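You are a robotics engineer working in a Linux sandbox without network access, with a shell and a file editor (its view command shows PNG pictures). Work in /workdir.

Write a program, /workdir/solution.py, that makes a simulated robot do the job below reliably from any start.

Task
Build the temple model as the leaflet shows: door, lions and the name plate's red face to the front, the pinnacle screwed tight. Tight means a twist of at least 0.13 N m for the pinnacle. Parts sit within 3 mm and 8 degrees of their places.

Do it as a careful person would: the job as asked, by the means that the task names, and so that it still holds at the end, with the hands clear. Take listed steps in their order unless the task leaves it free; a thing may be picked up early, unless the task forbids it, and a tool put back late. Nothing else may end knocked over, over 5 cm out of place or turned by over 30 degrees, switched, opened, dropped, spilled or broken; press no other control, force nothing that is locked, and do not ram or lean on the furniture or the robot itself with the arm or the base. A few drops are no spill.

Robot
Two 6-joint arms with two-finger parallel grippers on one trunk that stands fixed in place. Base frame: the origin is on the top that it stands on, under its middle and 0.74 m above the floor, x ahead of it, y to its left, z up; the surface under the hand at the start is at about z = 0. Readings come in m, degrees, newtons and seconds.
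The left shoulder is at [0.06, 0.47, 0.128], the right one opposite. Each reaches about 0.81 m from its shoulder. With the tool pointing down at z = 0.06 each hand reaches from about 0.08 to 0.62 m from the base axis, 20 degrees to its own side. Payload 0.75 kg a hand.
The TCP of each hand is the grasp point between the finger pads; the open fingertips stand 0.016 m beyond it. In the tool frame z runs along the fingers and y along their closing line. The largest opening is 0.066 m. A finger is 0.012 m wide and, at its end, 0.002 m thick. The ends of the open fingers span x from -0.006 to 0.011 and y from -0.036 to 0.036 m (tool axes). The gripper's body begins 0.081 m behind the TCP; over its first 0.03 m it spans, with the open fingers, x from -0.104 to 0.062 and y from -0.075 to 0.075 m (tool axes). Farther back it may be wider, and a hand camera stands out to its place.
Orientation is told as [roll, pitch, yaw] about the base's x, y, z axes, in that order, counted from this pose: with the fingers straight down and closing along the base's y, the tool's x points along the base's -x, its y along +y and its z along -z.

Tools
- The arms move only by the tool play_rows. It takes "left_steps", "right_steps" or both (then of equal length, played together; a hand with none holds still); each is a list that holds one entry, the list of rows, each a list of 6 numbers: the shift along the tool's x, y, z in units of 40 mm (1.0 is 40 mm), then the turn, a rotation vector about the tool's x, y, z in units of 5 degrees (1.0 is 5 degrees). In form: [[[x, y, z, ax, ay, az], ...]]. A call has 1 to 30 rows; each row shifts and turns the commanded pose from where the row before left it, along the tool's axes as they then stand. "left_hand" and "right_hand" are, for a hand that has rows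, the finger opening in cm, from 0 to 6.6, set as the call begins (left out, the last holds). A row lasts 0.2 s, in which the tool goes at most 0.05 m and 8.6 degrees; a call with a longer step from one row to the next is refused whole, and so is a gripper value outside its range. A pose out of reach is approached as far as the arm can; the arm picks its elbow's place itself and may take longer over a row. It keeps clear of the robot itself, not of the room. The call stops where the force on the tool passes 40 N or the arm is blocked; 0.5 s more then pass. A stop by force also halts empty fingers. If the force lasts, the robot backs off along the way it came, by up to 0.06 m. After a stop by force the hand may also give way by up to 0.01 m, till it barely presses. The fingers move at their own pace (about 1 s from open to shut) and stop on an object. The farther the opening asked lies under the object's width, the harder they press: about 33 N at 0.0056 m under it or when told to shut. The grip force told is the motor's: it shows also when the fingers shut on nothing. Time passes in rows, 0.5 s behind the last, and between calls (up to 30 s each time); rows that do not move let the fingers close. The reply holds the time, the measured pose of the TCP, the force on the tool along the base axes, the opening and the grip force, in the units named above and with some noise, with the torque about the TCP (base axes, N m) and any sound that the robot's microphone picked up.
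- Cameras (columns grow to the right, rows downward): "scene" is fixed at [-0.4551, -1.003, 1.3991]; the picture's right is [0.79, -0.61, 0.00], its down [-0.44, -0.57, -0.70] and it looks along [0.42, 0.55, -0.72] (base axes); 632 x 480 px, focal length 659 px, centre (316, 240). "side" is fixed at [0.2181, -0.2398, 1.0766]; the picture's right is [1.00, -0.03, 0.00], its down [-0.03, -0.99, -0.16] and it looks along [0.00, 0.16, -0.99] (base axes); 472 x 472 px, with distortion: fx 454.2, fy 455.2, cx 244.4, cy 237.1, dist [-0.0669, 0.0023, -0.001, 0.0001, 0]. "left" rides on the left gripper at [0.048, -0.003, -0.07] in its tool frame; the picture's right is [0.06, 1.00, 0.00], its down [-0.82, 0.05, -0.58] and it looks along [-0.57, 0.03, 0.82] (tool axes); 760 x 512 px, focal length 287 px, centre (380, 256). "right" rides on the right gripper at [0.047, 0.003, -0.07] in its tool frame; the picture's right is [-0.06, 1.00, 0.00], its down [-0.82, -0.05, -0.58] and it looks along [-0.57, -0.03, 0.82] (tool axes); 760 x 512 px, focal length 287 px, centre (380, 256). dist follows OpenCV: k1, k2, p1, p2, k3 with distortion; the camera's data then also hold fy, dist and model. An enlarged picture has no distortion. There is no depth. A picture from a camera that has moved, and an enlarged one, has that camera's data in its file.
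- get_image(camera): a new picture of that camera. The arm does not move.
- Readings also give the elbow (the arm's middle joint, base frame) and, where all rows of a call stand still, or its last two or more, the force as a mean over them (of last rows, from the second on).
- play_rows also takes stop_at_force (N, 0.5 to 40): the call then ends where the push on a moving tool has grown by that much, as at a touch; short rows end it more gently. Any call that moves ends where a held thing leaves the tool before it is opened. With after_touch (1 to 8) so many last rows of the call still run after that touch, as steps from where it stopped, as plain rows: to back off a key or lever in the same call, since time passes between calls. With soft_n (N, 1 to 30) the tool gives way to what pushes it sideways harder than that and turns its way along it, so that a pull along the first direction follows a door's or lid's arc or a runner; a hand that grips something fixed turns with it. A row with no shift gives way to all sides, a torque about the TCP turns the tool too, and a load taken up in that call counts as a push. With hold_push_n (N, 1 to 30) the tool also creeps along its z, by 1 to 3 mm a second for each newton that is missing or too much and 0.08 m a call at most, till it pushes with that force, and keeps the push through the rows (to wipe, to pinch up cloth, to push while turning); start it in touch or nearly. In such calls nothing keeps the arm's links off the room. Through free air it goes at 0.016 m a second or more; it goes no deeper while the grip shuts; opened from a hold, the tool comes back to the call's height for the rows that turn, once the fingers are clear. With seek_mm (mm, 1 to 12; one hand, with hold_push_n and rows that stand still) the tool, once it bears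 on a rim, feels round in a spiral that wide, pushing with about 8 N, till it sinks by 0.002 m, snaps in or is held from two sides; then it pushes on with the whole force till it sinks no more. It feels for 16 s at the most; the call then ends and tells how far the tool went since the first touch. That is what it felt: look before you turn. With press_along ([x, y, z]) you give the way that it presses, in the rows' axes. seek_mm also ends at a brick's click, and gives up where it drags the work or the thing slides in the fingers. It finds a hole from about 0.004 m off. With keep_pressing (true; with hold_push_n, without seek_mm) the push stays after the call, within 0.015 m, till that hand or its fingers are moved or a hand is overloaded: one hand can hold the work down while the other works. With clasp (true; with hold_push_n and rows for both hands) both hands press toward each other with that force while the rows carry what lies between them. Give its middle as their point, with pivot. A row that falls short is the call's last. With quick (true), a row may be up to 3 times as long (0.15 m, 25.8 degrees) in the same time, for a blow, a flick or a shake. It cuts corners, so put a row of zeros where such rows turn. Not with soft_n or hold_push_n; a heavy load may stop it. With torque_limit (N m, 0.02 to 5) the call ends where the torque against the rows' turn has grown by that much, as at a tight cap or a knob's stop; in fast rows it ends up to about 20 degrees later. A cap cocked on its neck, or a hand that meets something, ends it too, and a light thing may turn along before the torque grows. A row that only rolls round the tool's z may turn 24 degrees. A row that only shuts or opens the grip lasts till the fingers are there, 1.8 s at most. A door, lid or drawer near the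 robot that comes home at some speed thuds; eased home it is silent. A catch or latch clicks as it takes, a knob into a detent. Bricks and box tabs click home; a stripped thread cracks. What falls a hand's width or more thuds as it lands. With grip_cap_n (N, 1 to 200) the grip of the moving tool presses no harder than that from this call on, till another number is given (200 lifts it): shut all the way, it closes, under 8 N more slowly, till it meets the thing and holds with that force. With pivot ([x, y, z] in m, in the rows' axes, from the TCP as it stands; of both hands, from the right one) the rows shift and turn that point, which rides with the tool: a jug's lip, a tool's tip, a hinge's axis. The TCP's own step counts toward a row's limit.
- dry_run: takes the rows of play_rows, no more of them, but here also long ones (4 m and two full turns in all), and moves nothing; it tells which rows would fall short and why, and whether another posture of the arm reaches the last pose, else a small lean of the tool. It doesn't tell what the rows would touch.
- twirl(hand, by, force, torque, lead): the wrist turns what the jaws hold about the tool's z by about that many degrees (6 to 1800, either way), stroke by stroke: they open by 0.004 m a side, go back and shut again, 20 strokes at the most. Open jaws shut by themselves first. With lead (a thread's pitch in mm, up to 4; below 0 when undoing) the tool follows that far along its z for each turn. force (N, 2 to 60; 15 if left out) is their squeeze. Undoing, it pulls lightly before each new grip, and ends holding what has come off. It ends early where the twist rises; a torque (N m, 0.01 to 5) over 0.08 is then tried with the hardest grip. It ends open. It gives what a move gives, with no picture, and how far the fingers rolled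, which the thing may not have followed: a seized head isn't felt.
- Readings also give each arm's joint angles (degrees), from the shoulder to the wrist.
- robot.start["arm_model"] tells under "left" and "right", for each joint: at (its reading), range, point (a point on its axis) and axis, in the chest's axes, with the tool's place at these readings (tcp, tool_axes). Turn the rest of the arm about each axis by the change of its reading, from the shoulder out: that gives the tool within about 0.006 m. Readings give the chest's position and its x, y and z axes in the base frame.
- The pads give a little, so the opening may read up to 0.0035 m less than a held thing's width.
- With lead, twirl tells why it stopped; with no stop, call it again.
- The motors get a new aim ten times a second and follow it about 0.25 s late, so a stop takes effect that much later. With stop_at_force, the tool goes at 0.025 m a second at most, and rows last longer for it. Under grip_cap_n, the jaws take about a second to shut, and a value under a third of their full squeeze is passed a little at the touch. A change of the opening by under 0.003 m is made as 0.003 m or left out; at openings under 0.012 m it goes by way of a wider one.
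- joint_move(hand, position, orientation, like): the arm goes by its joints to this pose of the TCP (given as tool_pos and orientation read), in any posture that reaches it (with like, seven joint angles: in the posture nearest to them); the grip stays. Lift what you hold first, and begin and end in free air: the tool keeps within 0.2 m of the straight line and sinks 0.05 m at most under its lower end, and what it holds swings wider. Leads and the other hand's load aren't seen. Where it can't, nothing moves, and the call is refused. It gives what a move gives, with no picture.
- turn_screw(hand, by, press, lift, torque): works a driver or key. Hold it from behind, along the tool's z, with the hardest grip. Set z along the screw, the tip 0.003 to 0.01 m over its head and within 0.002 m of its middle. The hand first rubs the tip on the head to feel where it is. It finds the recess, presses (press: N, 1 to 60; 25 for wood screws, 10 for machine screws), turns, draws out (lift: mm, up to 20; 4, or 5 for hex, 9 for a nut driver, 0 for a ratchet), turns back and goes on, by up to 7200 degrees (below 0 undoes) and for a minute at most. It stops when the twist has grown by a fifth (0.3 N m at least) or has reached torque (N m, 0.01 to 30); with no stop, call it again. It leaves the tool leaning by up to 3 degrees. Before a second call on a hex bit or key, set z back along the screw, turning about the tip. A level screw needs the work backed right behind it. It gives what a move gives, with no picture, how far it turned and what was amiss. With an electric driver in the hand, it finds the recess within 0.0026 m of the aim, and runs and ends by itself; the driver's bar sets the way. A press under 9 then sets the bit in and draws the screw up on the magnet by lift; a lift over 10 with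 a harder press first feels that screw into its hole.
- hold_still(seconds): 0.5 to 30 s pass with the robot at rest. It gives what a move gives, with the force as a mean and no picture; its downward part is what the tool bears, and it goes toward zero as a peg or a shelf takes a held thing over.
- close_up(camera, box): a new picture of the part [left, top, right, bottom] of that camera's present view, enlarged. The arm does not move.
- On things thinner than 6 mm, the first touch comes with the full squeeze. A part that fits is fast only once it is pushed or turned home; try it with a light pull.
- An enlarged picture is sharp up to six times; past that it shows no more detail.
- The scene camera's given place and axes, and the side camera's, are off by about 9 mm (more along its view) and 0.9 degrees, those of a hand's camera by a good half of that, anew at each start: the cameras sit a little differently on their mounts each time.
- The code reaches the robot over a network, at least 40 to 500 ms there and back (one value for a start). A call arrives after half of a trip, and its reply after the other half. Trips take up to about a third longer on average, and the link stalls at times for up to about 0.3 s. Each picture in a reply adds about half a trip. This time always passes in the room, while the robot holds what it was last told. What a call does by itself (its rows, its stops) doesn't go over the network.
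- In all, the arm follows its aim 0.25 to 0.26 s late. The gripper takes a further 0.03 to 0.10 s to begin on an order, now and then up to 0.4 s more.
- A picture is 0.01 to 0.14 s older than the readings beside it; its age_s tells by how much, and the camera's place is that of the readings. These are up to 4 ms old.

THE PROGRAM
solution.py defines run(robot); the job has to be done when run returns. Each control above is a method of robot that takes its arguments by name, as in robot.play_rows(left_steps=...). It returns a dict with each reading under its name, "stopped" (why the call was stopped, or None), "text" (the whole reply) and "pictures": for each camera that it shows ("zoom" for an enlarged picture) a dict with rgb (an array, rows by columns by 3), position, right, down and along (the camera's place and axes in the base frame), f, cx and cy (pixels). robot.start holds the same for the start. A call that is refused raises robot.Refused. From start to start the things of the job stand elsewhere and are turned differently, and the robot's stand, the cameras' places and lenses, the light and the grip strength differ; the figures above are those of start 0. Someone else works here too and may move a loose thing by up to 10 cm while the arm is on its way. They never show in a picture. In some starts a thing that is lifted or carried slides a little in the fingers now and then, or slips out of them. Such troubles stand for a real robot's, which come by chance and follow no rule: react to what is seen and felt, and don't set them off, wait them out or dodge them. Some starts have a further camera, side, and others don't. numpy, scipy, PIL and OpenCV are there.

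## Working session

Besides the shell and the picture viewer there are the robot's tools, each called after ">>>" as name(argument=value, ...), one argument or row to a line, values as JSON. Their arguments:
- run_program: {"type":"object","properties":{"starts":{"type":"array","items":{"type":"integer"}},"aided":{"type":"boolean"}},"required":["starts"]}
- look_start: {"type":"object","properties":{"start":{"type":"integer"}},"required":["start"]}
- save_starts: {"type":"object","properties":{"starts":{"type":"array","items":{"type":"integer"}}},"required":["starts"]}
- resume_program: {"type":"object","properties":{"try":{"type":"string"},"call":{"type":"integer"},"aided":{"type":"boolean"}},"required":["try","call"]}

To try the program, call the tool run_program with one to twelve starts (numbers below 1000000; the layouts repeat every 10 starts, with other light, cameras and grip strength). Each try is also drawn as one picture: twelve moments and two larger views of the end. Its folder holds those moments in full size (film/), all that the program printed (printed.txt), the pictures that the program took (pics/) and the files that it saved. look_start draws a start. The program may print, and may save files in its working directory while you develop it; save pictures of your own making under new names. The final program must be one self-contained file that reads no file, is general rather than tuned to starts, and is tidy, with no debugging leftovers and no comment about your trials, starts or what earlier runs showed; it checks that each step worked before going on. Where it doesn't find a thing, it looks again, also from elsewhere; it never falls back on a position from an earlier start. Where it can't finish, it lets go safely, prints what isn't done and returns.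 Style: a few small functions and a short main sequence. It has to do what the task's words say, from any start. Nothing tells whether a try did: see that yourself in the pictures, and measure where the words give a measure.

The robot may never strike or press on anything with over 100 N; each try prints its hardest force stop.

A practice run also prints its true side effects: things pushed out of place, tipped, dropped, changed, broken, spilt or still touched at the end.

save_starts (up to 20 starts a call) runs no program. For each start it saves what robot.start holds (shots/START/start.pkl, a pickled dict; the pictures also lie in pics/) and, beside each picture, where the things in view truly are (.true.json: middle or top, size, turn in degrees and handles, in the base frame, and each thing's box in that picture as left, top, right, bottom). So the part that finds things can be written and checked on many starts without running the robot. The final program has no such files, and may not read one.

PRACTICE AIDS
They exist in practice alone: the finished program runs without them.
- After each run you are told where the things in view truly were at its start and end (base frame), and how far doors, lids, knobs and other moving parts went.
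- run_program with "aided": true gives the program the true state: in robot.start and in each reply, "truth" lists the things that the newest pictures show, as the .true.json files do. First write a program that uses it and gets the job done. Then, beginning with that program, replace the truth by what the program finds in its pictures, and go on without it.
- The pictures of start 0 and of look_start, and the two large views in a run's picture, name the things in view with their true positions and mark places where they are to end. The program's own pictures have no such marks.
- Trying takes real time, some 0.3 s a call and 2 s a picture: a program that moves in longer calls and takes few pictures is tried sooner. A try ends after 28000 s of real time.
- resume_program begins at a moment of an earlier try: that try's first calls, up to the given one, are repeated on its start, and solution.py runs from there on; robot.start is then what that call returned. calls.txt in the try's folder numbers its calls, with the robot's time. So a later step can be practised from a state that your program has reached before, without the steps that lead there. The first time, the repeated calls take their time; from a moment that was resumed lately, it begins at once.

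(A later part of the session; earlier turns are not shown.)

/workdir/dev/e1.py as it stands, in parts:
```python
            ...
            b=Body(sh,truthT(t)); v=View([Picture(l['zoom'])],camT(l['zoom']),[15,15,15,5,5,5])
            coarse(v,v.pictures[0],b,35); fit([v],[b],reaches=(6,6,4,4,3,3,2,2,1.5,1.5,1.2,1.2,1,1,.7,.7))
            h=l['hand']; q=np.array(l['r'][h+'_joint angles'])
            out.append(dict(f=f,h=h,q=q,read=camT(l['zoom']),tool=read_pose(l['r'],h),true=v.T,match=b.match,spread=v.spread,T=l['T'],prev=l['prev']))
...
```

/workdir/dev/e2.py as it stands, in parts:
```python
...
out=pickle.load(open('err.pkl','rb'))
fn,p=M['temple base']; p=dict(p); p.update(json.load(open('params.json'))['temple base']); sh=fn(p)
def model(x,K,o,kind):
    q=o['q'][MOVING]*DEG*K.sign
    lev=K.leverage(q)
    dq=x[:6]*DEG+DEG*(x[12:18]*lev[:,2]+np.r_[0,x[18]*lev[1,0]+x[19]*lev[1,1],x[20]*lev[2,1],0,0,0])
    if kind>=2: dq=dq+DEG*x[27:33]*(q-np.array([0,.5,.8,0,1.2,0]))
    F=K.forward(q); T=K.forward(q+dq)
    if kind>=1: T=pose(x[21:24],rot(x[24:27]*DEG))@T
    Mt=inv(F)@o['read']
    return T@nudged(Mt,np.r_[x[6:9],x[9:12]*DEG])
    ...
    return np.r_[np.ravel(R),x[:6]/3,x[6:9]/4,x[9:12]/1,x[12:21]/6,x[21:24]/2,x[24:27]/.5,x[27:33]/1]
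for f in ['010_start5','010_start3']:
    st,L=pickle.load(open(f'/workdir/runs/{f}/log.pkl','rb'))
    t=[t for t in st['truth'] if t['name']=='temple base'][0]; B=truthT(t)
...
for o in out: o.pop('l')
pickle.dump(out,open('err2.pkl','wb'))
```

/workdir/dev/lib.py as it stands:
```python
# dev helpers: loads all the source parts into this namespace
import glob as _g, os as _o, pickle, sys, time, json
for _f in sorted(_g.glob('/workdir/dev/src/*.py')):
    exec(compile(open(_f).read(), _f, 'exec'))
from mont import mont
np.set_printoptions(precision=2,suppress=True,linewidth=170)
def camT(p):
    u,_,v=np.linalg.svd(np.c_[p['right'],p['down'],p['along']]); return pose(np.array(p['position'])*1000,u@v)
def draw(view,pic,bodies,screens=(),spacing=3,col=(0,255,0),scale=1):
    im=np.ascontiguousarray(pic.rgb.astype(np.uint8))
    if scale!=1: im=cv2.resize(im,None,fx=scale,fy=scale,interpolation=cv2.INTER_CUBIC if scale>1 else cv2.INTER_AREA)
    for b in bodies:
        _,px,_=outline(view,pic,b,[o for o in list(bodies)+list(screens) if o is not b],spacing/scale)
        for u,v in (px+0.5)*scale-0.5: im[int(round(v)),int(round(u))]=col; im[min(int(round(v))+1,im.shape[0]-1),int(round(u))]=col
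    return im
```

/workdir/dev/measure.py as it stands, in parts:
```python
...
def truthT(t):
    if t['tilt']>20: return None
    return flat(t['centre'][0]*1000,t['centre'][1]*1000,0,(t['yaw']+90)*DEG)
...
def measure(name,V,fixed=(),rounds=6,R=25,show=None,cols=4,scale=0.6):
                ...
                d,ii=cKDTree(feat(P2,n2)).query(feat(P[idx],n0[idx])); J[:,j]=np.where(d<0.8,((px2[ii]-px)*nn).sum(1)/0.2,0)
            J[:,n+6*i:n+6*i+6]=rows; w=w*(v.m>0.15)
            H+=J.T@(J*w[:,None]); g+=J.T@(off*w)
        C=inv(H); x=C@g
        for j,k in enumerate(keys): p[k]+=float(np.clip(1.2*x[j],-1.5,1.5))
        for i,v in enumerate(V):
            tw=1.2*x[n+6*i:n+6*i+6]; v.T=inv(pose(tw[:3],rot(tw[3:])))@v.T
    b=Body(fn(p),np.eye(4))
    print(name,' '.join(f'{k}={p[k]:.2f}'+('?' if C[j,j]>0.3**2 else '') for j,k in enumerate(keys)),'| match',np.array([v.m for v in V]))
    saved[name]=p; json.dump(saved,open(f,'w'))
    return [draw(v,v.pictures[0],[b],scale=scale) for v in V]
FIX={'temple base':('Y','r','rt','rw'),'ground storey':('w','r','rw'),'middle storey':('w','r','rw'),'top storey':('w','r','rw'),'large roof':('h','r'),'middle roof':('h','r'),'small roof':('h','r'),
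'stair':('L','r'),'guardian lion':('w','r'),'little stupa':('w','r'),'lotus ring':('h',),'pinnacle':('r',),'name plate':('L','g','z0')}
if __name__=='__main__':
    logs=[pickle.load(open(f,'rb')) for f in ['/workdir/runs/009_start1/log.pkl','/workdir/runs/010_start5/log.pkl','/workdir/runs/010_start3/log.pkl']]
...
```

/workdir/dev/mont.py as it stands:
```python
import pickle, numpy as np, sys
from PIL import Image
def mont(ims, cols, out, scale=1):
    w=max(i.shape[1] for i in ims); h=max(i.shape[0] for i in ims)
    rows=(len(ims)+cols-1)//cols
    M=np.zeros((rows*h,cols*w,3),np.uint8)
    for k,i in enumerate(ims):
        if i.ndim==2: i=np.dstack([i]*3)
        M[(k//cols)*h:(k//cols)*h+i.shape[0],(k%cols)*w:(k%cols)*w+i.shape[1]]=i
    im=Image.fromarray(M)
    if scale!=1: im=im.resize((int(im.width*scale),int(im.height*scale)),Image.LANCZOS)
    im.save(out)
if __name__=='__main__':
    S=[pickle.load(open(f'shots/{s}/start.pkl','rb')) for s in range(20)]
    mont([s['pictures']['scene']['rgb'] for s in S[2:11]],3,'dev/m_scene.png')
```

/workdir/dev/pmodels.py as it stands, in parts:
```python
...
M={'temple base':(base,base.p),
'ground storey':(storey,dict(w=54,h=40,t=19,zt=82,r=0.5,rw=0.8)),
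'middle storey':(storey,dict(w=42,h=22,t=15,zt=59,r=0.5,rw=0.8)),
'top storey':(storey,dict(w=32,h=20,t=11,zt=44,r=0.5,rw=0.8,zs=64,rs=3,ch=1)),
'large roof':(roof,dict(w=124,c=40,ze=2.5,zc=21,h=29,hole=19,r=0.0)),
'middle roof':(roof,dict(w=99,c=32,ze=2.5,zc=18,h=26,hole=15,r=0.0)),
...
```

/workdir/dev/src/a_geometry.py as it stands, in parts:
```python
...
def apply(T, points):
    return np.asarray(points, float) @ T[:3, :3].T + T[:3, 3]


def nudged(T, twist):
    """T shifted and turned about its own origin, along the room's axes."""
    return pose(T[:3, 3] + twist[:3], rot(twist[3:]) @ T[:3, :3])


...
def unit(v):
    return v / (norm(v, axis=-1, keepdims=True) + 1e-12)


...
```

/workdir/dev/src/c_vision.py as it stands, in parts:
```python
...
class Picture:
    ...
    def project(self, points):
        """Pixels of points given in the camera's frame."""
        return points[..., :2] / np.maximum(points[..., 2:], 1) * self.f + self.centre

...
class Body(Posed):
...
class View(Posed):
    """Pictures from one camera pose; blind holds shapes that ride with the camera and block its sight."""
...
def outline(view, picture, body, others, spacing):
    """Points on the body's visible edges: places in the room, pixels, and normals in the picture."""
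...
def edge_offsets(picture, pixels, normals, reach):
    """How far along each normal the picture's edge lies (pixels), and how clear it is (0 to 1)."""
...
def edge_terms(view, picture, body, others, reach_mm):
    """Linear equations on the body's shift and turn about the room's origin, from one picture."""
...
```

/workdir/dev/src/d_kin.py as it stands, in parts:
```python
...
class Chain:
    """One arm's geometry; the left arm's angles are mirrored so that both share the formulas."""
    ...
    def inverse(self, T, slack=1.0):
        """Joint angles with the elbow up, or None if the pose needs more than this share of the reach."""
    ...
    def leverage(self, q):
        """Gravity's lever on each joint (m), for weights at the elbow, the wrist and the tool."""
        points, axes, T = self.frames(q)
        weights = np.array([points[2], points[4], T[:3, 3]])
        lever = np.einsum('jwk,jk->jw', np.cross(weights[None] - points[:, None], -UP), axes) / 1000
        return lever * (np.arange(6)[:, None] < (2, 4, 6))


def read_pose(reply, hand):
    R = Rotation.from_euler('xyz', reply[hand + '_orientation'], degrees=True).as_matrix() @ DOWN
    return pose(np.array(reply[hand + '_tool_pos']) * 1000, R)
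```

```bash
cd /workdir/dev; export OMP_NUM_THREADS=1 OPENBLAS_NUM_THREADS=1; cat > a2.py <<'EOF'
from lib import *
ims=[]
st,L=pickle.load(open('../runs/009_start1/log.pkl','rb'))
for l in L:
    if l['name']=='fingers' and l['hand']=='right': print(l['r']['right_width'],l.keys()); ims.append(cv2.resize(np.asarray(l['pic']['rgb'])[150:450,130:630],None,fx=1.5,fy=1.5))
st,L=pickle.load(open('../runs/010_start5/log.pkl','rb'))
G=[l for l in L if l['name']=='gripper']
ims=ims[:4]+[cv2.resize(np.asarray(G[k]['zoom']['rgb']),(750,450)) for k in (0,2)]
mont(ims,2,'m.png')
EOF
python3 a2.py
```

```text
0.066 dict_keys(['name', 'hand', 'r', 'pic', 'zoom'])
0.05 dict_keys(['name', 'hand', 'r', 'pic', 'zoom'])
0.035 dict_keys(['name', 'hand', 'r', 'pic', 'zoom'])
0.02 dict_keys(['name', 'hand', 'r', 'pic', 'zoom'])
0.0 dict_keys(['name', 'hand', 'r', 'pic', 'zoom'])
```

View /workdir/dev/m.png

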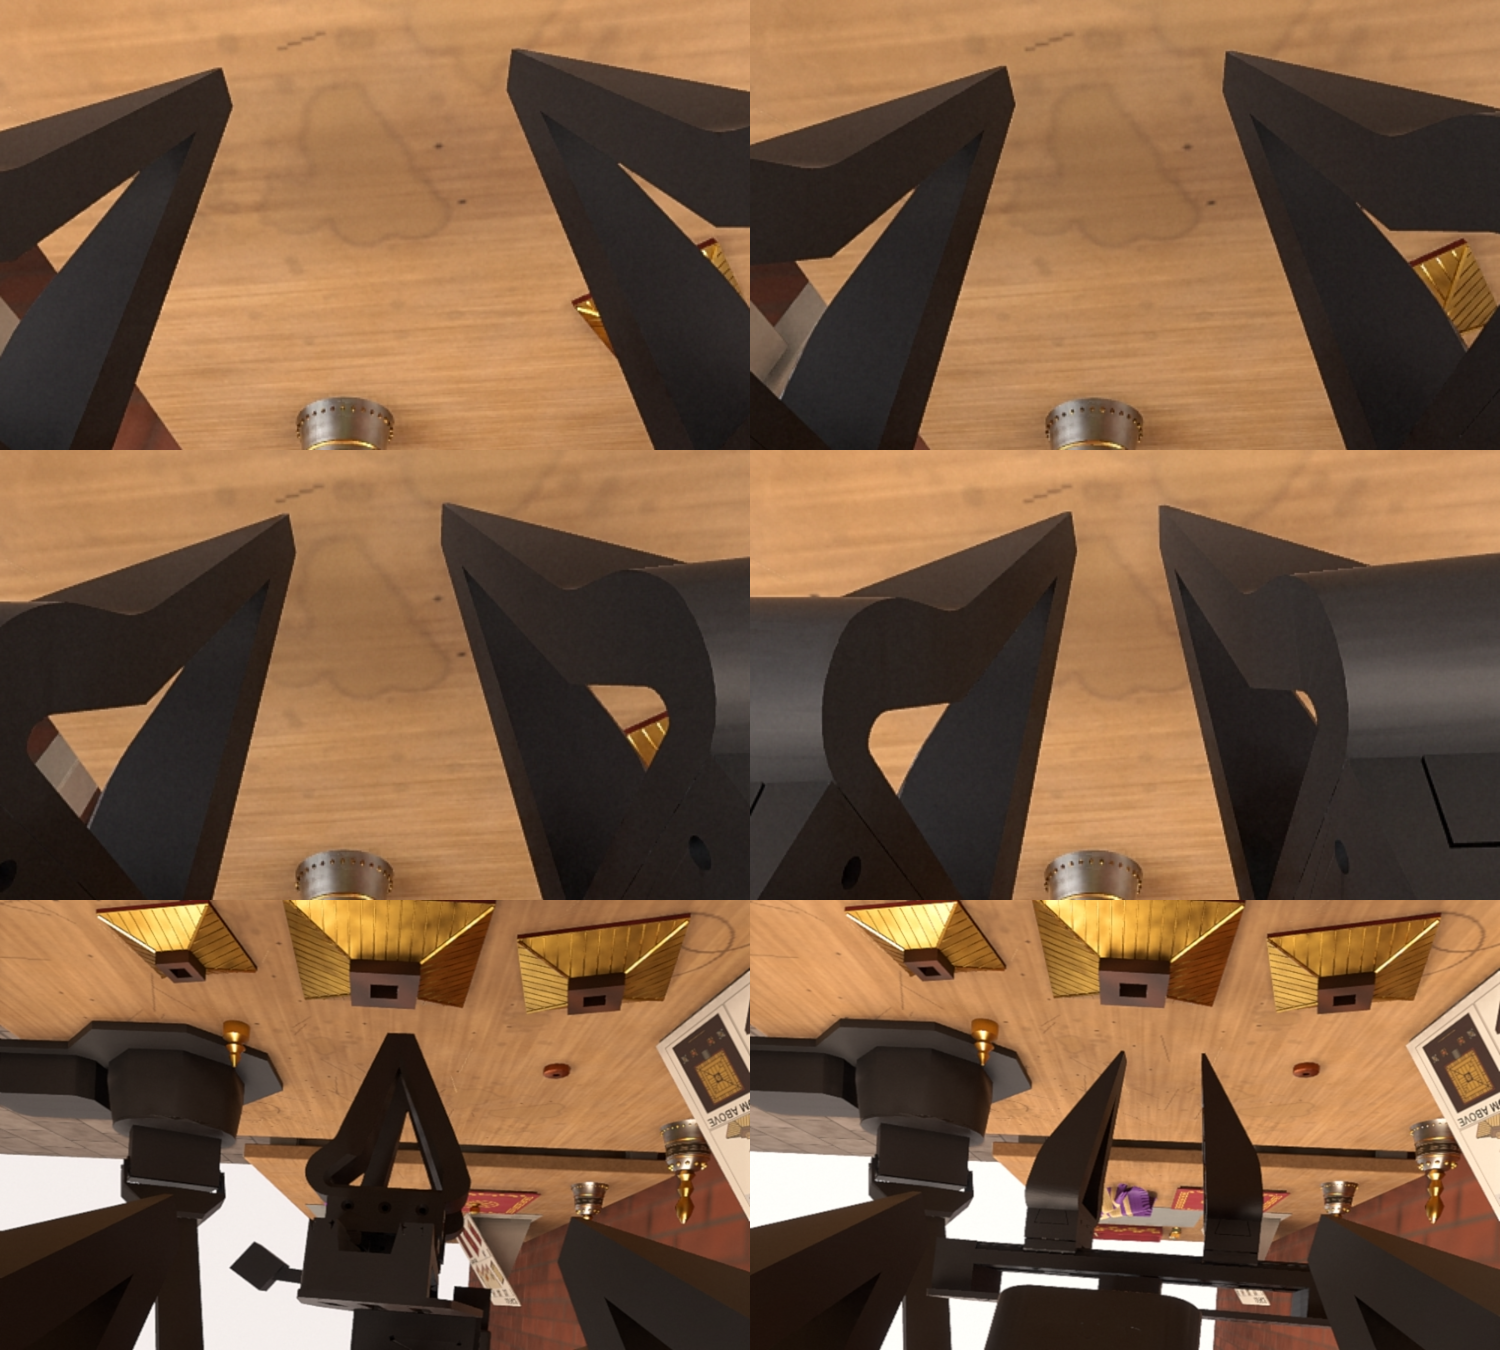

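```bash
cd /workdir/dev; export OMP_NUM_THREADS=1 OPENBLAS_NUM_THREADS=1; cat > a3.py <<'EOF'
from lib import *
from scipy.optimize import least_squares
# silhouette points
def sil(rgb):
    g=np.asarray(rgb,np.float32).mean(2); dark=(cv2.GaussianBlur(g,(0,0),0.7)<85).astype(np.uint8)
    out=[]
    for s,seed in((-1,(500,100)),(1,(500,660))):
        n,lab=cv2.connectedComponents(dark); m=lab==lab[seed]
        m[:, 380:]&=(s>0); m[:,:380]&=(s<0)
        c=max(cv2.findContours(m.astype(np.uint8),cv2.RETR_EXTERNAL,cv2.CHAIN_APPROX_NONE)[0],key=len)[:,0].astype(float)
        out.append(c)
    return out
def lines(p,w,s):
    xa,xb,t,xc,i,xd,o=p
    P=np.array([(xd,w/2+o,-14),(xb,w/2+t,16),(xb,w/2,16),(xa,w/2,16),(xc,w/2+i,-14)]); P[:,1]*=s
    return P
data=[]
st,L=pickle.load(open('../runs/009_start1/log.pkl','rb'))
for l in L:
    if l['name']=='fingers' and l['r'][l['hand']+'_width']>0.01:
        h=l['hand']; data.append((h=='right',l['r'][h+'_width']*1000,Picture(l['pic']),inv(read_pose(l['r'],h))@camT(l['pic'])))
k=2; pri=[np.zeros(6),np.zeros(6)]; sig=[[5,5,5,.5,.5,.5]]*2
known={('5','left'):[3.08,0.11,-7.32,-0.1,0.35,-0.03],('5','right'):[0.83,1.72,4.73,-0.19,0.01,-0.36],('3','left'):[2.09,-4.01,-1.44,0.46,-0.24,0.29],('3','right'):[-2.8,1.85,-1.18,-0.35,-0.09,0.14]}
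for (s,h),m in known.items():
    st=pickle.load(open(f'../runs/010_start{s}/log.pkl','rb'))[0]; d=st['pictures'][h]
    data.append((k,st[h+'_width']*1000,Picture(d),inv(read_pose(st,h))@camT(d))); k+=1; pri.append(np.array(m)); sig.append([.7,.5,1.5,.2,.2,.3])
pri=np.array(pri); sig=np.array(sig)
def pix(x,d):
    k,w,pic,Mt=d; m=x[7+6*k:13+6*k]; C=inv(nudged(Mt,np.r_[m[:3],m[3:]*DEG]))
    return [pic.project(apply(C,lines(x[:7],w,s))) for s in(-1,1)]
x=np.r_[-3,7.5,1.2,-14,2,14,17,pri.ravel()]
def samples(x,d):
    R=[]
    for P in pix(x,d):
        for a,b,ts in((1,0,np.linspace(.03,.6,25)),(2,3,np.linspace(.15,.85,8)),(3,4,np.linspace(.04,.9,25))):
            n=unit(P[b]-P[a])[::-1]*(1,-1); R+=[np.r_[P[a]+t*(P[b]-P[a]),n] for t in ts]
    return np.array(R)
for reach in(25,20,15,10,6,4,3,2,2):
    tg=[]
    for d in data:
        S=samples(x,d); off,cl=edge_offsets(d[2],S[:,:2],S[:,2:],reach); tg.append((S[:,:2]+S[:,2:]*off[:,None],S[:,2:],cl**3))
    def res(x): return np.r_[np.concatenate([((samples(x,d)[:,:2]-t[0])*t[1]).sum(1)*t[2] for d,t in zip(data,tg)]),((x[7:].reshape(-1,6)-pri)/sig).ravel(),(x[2]-1.2)/.3]
    r=least_squares(res,x,loss='soft_l1',f_scale=reach/6,max_nfev=8); x=r.x
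    print(reach,x[:7],np.median(np.abs(r.fun)))
print(x[7:].reshape(-1,6)); print(x[7:].reshape(-1,6)-pri)
ims=[]
for d in data:
    im=np.ascontiguousarray(d[2].rgb.astype(np.uint8))
    for u,v in samples(x,d)[:,:2]: cv2.circle(im,(int(round(u)),int(round(v))),1,(0,255,0),-1)
    ims.append(im[150:350,180:580])
mont(ims,4,'m.png')
EOF
python3 a3.py
```

```text
25 [ -0.89   8.81   1.45 -12.57   3.62   8.41  35.12] 0.6443733649520643
20 [ -1.24   8.54   1.59 -12.67   3.39  12.66  21.17] 0.3068640283941186
15 [ -1.28   8.49   1.65 -12.59   3.28  13.07  19.88] 0.16870480315800357
10 [ -1.37   8.47   1.72 -12.59   3.23  13.21  19.19] 0.15187312444830506
6 [ -1.46   8.31   2.28 -12.44   3.13  13.16  19.29] 0.16183760886020407
4 [ -1.47   8.15   2.75 -12.5    3.16  13.29  18.86] 0.15772977298634194
3 [ -1.46   8.08   2.96 -12.47   3.15  13.34  18.65] 0.15355717311425568
2 [ -1.46   8.03   3.16 -12.46   3.14  13.39  18.43] 0.14696470239479753
2 [ -1.46   8.02   3.17 -12.45   3.14  13.4   18.41] 0.14519474213539257
[[ 1.65 -0.8   0.64  0.05 -0.15 -0.68]
 [-2.35  1.84 -6.23  0.31  0.35  0.56]
 [ 3.04 -0.31 -7.6  -0.08  0.34 -0.34]
 [ 0.82  1.99  3.76 -0.27 -0.02  0.17]
 [ 2.27 -3.99 -1.91  0.45 -0.23  0.29]
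 [-2.9   1.84 -0.95 -0.33 -0.08 -0.03]]
[[ 1.65 -0.8   0.64  0.05 -0.15 -0.68]
 [-2.35  1.84 -6.23  0.31  0.35  0.56]
 [-0.04 -0.42 -0.28  0.02 -0.01 -0.31]
 [-0.01  0.27 -0.97 -0.08 -0.03  0.53]
 [ 0.18  0.02 -0.47 -0.01  0.01 -0.  ]
 [-0.1  -0.01  0.23  0.02  0.01 -0.17]]
```

View /workdir/dev/m.png

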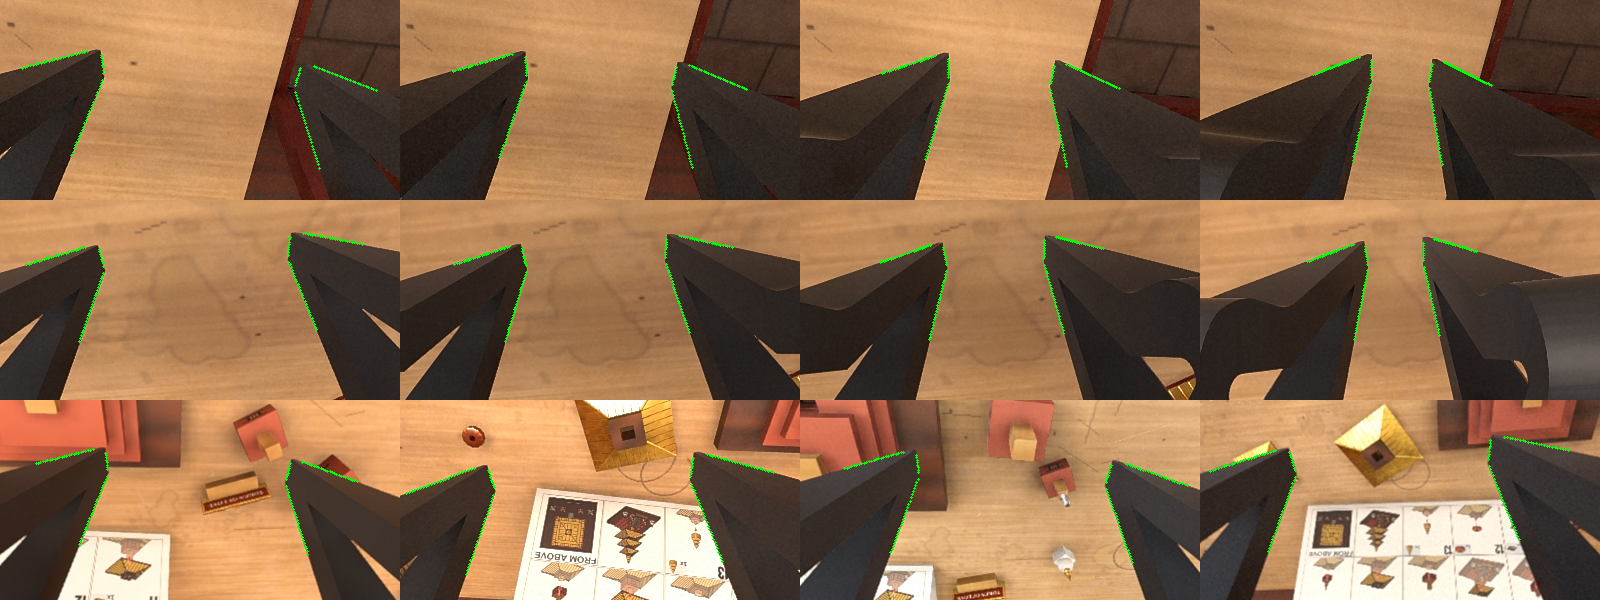

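```bash
cd /workdir/dev; export OMP_NUM_THREADS=1 OPENBLAS_NUM_THREADS=1; cat > measure2.py <<'EOF'
from measure import *
from scipy.optimize import least_squares
from scipy.spatial import cKDTree
src=open('e2.py').read(); exec(src[src.index('def model'):src.index('for f in')])
out=pickle.load(open('err2.pkl','rb'))
logs={f:pickle.load(open(f'/workdir/runs/{f}/log.pkl','rb')) for f in ['010_start5','010_start3']}
if os.path.exists('cal.pkl'): CAL=pickle.load(open('cal.pkl','rb'))
else:
    CAL={}
    for f in logs:
        for h in('left','right'):
            K=Chain(logs[f][0],h); CAL[f,h]=least_squares(res,np.zeros(33),args=(K,[o for o in out if o['f']==f and o['h']==h],1),loss='soft_l1').x
    pickle.dump(CAL,open('cal.pkl','wb'))
def cam(f,l):
    h=l['hand']; return model(CAL[f,h],Chain(logs[f][0],h),dict(q=np.array(l['r'][h+'_joint angles']),read=camT(l['zoom'])),1)
def measure2(name,init={},fixed=(),reaches=(3,2,1.5,1.2,1,.7,.7,.5,.5,.5)):
    fn,p=M[name]; p=dict(p); saved=json.load(open('params.json')); p.update(saved.get(name,{})); p.update(init); p0=dict(p)
    G=[]
    for f,(st,L) in logs.items():
        for t in st['truth']:
            if t['name']==name and truthT(t) is not None:
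                V=[View([Picture(l['zoom'])],cam(f,l),[.3,.3,.3,.06,.06,.06]) for l in L if l['name']==name and l['hand']!='scene' and norm(np.array(l['P'])-t['centre'])<.001]
                if name!='temple base' and 'roof' in name or 'storey' in name:
                    for l in L:
                        if l['name']=='temple base' and l['hand']!='scene' and len(V)<8:
                            T=cam(f,l); c=apply(inv(T),np.array(t['centre'])*1000); pic=Picture(l['zoom']); u=pic.project(c)
                            if c[2]>50 and norm(c)<300 and 60<u[0]<700 and 40<u[1]<170: V.append(View([pic],T,[.3,.3,.3,.06,.06,.06]))
                if V: G.append([truthT(t),V])
    keys=[k for k in p if k not in fixed]; n=len(keys); first={id(v):v.T.copy() for g in G for v in g[1]}
    for reach in reaches:
        sh=fn(p); alt=[fn({**p,k:p[k]+.2}) for k in keys]
        N=n+sum(3+6*len(g[1]) for g in G); H=np.eye(N)*1e-3; gg=np.zeros(N); H[:n,:n]=np.eye(n)*.1; gg[:n]=[.1*(p0[k]-p[k]) for k in keys]; at=n
        for g in G:
            b=Body(sh,g[0]); a0=at; at+=3
            for v in g[1]:
                pic=v.pictures[0]; rows,off,w,found=edge_terms(v,pic,b,[],reach); v.m=found.mean() if len(found) else 0
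                pr=(np.array(v.doubt)*[1,1,1,DEG,DEG,DEG])**-2.; H[at:at+6,at:at+6]+=np.diag(pr); gg[at:at+6]+=pr*gap(first[id(v)],v.T)
                if len(rows):
                    sp=np.clip(sh.reach*pic.f/norm(b.middle-v.T[:3,3])/40,3,7)
                    _,px,nn=outline(v,pic,b,[],sp); J=np.zeros((len(px),N)); P,px0,n0=outline(v,pic,b,[],0.01); idx=cKDTree(px0).query(px)[1]
                    for j,a in enumerate(alt):
                        P2,px2,n2=outline(v,pic,Body(a,g[0]),[],0.01); feat=lambda P,n:np.c_[P,3*(n[:,0]**2-n[:,1]**2),6*n[:,0]*n[:,1]]
                        d,ii=cKDTree(feat(P2,n2)).query(feat(P[idx],n0[idx])); J[:,j]=np.where(d<0.8,((px2[ii]-px)*nn).sum(1)/0.2,0)
                    ab=lambda T:np.c_[rows[:,:3],rows[:,3:]-np.cross(T[:3,3],rows[:,:3])]
                    J[:,a0:a0+3]=ab(g[0])[:,[0,1,5]]; J[:,at:at+6]=-ab(v.T); H+=J.T@(J*w[:,None]); gg+=J.T@(off*w)
                at+=6
        C=inv(H); x=C@gg*1.2; at=n
        for j,k in enumerate(keys): p[k]+=float(np.clip(x[j],-1.5,1.5))
        for g in G:
            g[0]=nudged(g[0],np.r_[x[at:at+2],0,0,0,x[at+2]]); at+=3
            for v in g[1]: v.T=nudged(v.T,x[at:at+6]); at+=6
    print(name,' '.join(f'{k}={p[k]:.2f}'+('?' if C[j,j]>0.3**2 else '') for j,k in enumerate(keys)),'| match',np.array([v.m for g in G for v in g[1]]))
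    return p,[draw(v,v.pictures[0],[Body(fn(p),g[0])],scale=.6) for g in G for v in g[1][:2]]
if __name__=='__main__':
    ims=[]
    for name,init in(('large roof',dict(w=124,c=46,hole=19.4,ze=3,zc=21,h=29)),('middle roof',dict(w=99,c=35,hole=15.4,ze=3,zc=18,h=26)),('small roof',dict(w=76,c=24,hole=12,ze=3,zc=17,h=25)),('ground storey',{}),('middle storey',{}),('top storey',{})):
        p,I=measure2(name,init,('r','rw')); ims+=I[:4]
    mont(ims,4,'m.png')
EOF
time python3 measure2.py
```

```text
large roof w=125.18 c=46.17 ze=3.21 zc=19.27 h=28.79 hole=18.29 | match [0.92 0.89 0.93 0.85 0.91 0.88 0.88 0.76 0.76 0.73]
middle roof w=99.13 c=35.60 ze=3.17 zc=15.87 h=25.52 hole=14.33 | match [0.94 0.95 0.88 0.4 ]
small roof w=76.14 c=24.02 ze=3.28 zc=15.05 h=24.85 hole=11.56 | match [0.88 0.94 0.86 0.9 ]
ground storey w=54.42 h=41.66 t=17.92 zt=81.90 | match [0.16 0.14 0.71 0.66 0.14 0.1  0.2 ]
middle storey w=42.35 h=21.71 t=13.77 zt=59.07 | match [0.74 0.74 0.73 0.74 0.75 0.81 0.81 0.73]
top storey w=32.19 h=21.92 t=10.73 zt=45.21 zs=63.92 rs=2.89 ch=1.34 | match [0.73 0.72 0.74 0.67 0.74]
real	0m39.240s
user	0m38.687s
sys	0m0.238s
```

View /workdir/dev/m.png

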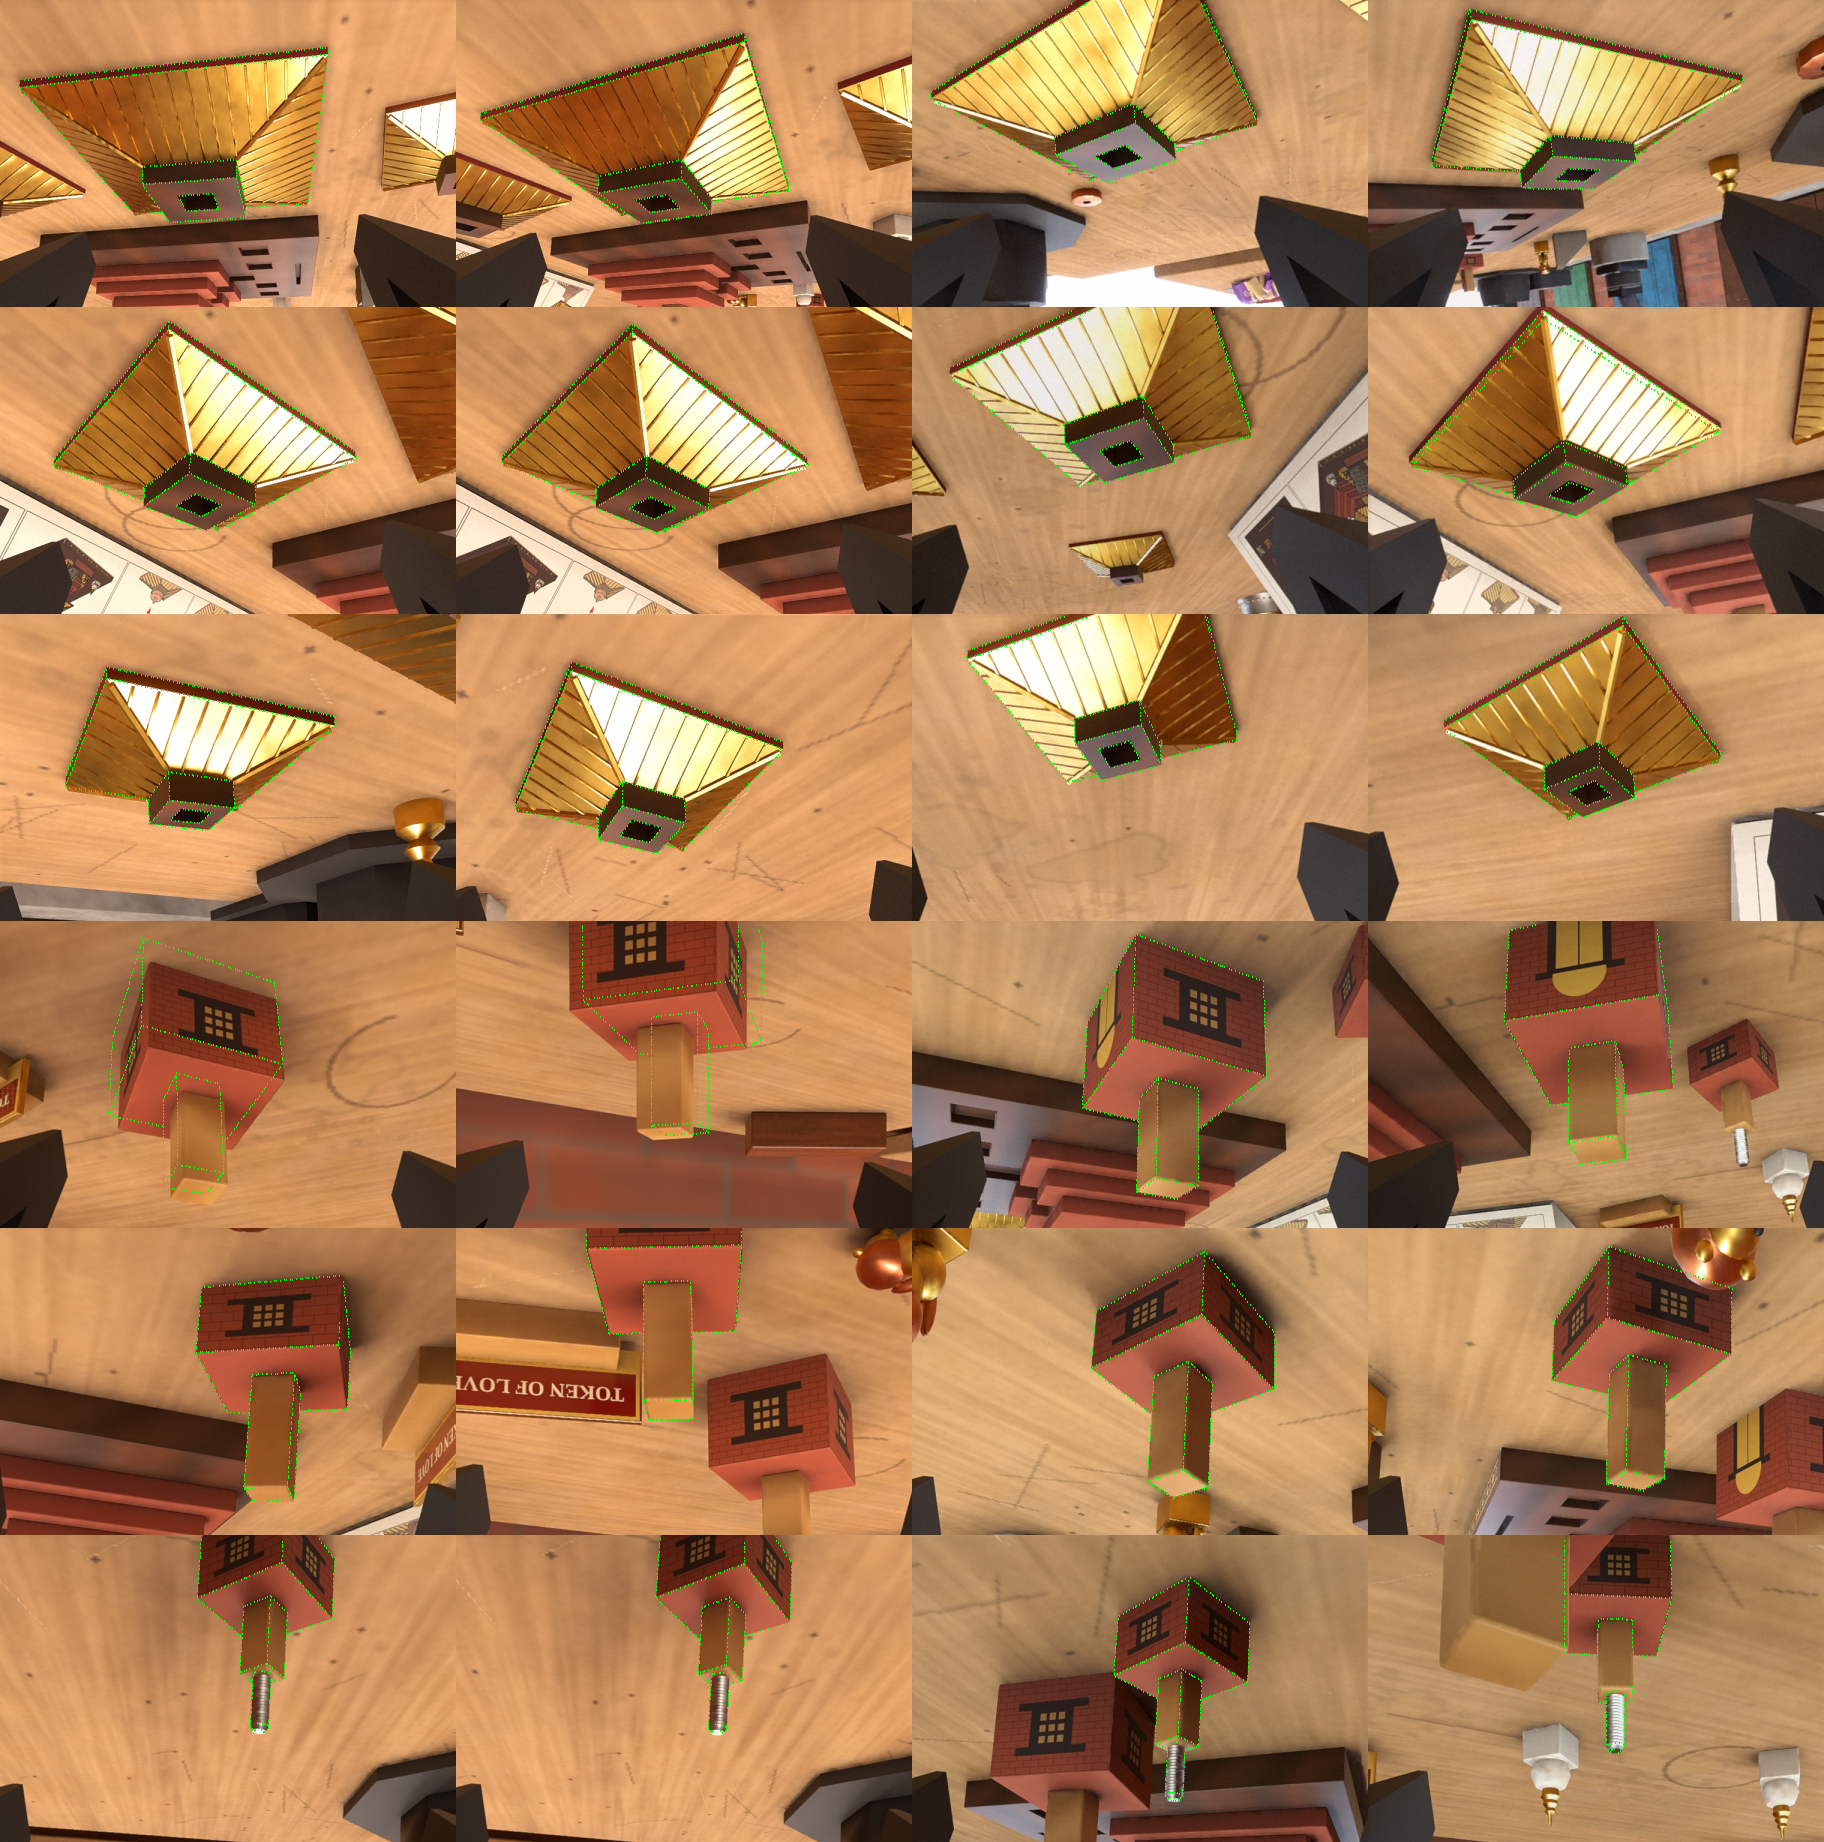

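```bash
cd /workdir/dev; export OMP_NUM_THREADS=1 OPENBLAS_NUM_THREADS=1; cat > f1.py <<'EOF'
from lib import *
from scipy.optimize import least_squares
for f in ['010_start5','010_start3']:
    st,L=pickle.load(open(f'/workdir/runs/{f}/log.pkl','rb'))
    for h in('left','right'):
        K=Chain(st,h); R=[]
        for l in L:
            if l['hand']==h and l.get('prev') is not None and l['name']!='gripper':
                qc=K.inverse(l['T']); qp=K.inverse(l['prev']); qm=K.inverse(read_pose(l['r'],h))
                if qp is None or qm is None or qc[4]<0 or qp[4]<0: continue
                R.append((qc-qm,qc-qp,K.leverage(qm)))
        off=np.array([r[0] for r in R])/DEG; d=np.array([r[1] for r in R])/DEG; lev=np.array([r[2] for r in R])
        print(f,h,len(R))
        for j in range(6):
            m=np.abs(d[:,j])>(3 if j in(1,2) else 1); s=np.sign(d[m,j]); l=lev[m,j,2 if j>2 else 1]
            A=np.c_[np.ones(m.sum()),l,s,s*np.abs(l)]
            if j in(0,5): A=A[:,[0,2]]
            r=least_squares(lambda x:A@x-off[m,j],np.zeros(A.shape[1]),loss='soft_l1',f_scale=.15)
            print('  ',j,r.x,'rms',round(np.sqrt((r.fun**2).mean()),3),'lever',l.min().round(2),l.max().round(2))
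print(K.limits/DEG)
EOF
python3 f1.py
```

```text
010_start5 left 50
   0 [-0.01  0.09] rms 0.112 lever 0.0 0.0
   1 [ 0.01 -2.36  0.09  1.45] rms 0.124 lever 0.16 0.56
   2 [-0.07 -1.31  0.25  0.31] rms 0.192 lever 0.23 0.3
   3 [ 0.03 -2.32  0.08  0.89] rms 0.161 lever -0.14 0.13
   4 [ 0.02 -1.05  0.14  1.3 ] rms 0.186 lever -0.13 0.1
   5 [-0.01  0.14] rms 0.192 lever -0.0 0.0
010_start5 right 42
   0 [0.   0.13] rms 0.1 lever 0.0 0.0
   1 [ 0.23 -2.84 -0.02  1.67] rms 0.08 lever 0.1 0.54
   2 [-0.04 -1.38  0.84 -1.85] rms 0.105 lever 0.25 0.3
   3 [-0.03 -2.98  0.13  0.11] rms 0.13 lever -0.12 0.11
   4 [ 0.   -0.68  0.05  1.98] rms 0.115 lever -0.15 0.06
   5 [0.01 0.12] rms 0.198 lever -0.0 0.0
010_start3 left 50
   0 [0.03 0.06] rms 0.103 lever 0.0 0.0
   1 [ 0.24 -2.93  0.16  1.32] rms 0.142 lever 0.12 0.56
   2 [-0.2  -0.82  0.49 -0.74] rms 0.264 lever 0.24 0.3
   3 [ 0.   -2.52  0.25 -1.48] rms 0.228 lever -0.13 0.14
   4 [-0.   -2.03  0.19 -1.72] rms 0.228 lever -0.08 0.11
   5 [-0.    0.21] rms 0.246 lever -0.0 0.0
010_start3 right 42
   0 [-0.    0.12] rms 0.101 lever 0.0 0.0
   1 [ 0.05 -2.27  0.06  1.35] rms 0.12 lever 0.16 0.51
   2 [ 0.31 -2.64  0.22  0.18] rms 0.129 lever 0.24 0.3
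   3 [ 0.02 -2.16  0.11  0.38] rms 0.201 lever -0.12 0.11
   4 [-0.03 -1.56  0.19  0.35] rms 0.112 lever -0.14 0.12
   5 [0.01 0.16] rms 0.244 lever -0.0 0.0
[[-175.  175.]
 [-104.   70.]
 [   2.  178.]
 [-175.  175.]
 [-105.  126.]
 [-175.  175.]]
```

```bash
cd /workdir/dev; export OMP_NUM_THREADS=1 OPENBLAS_NUM_THREADS=1; python3 - <<'EOF'
from lib import *
for s in range(10):
    st=pickle.load(open(f'../shots/{s}/start.pkl','rb'))
    import glob
    T={}
    for f in glob.glob(f'../shots/{s}/pics/*.true.json')+glob.glob(f'../shots/{s}/*.true.json'):
        d=json.load(open(f)); d=d if isinstance(d,list) else d.get('things',d)
        for t in d: T[t['name'],tuple(t['centre'])]=t
    print(s,st['chest position'],[ (k[0],k[1],t['yaw'],t['size']) for k,t in T.items() if k[0] in('leaflet','timber offcut')], set(k[0] for k in T)-{'leaflet'} if s==0 else '')
ims=[]
for s in(0,1,5,7):
    st=pickle.load(open(f'../shots/{s}/start.pkl','rb')); ims.append(cv2.resize(np.asarray(st['pictures']['scene']['rgb']),(900,684)))
mont(ims,2,'m.png')
EOF
```

```text
0 [0.0001, -0.0001, 0.1279] [] {'guardian lion', 'large roof', 'ground storey', 'top storey', 'middle storey', 'lotus ring', 'temple base', 'small roof', 'pinnacle', 'name plate', 'slotted block', 'stair', 'little stupa', 'middle roof'}
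1 [-0.0, -0.0002, 0.128] [('leaflet', (0.619, -0.23, 0.133), -90.0, [0.42, 0.193, 0.265])] 
2 [-0.0001, 0.0, 0.128] [] 
3 [0.0001, -0.0, 0.128] [] 
4 [-0.0, -0.0001, 0.1279] [('timber offcut', (0.66, 0.43, 0.018), -55.0, [0.13, 0.05, 0.035])] 
5 [-0.0001, 0.0, 0.1279] [] 
6 [-0.0002, -0.0001, 0.1281] [('leaflet', (0.645, -0.228, 0.133), -91.0, [0.42, 0.193, 0.265])] 
7 [0.0, 0.0, 0.128] [] 
8 [-0.0001, 0.0, 0.1281] [('timber offcut', (0.66, 0.43, 0.018), -55.0, [0.13, 0.05, 0.035])] 
9 [-0.0, 0.0001, 0.1281] [('leaflet', (0.634, -0.126, 0.133), -93.0, [0.42, 0.193, 0.265])] 
```

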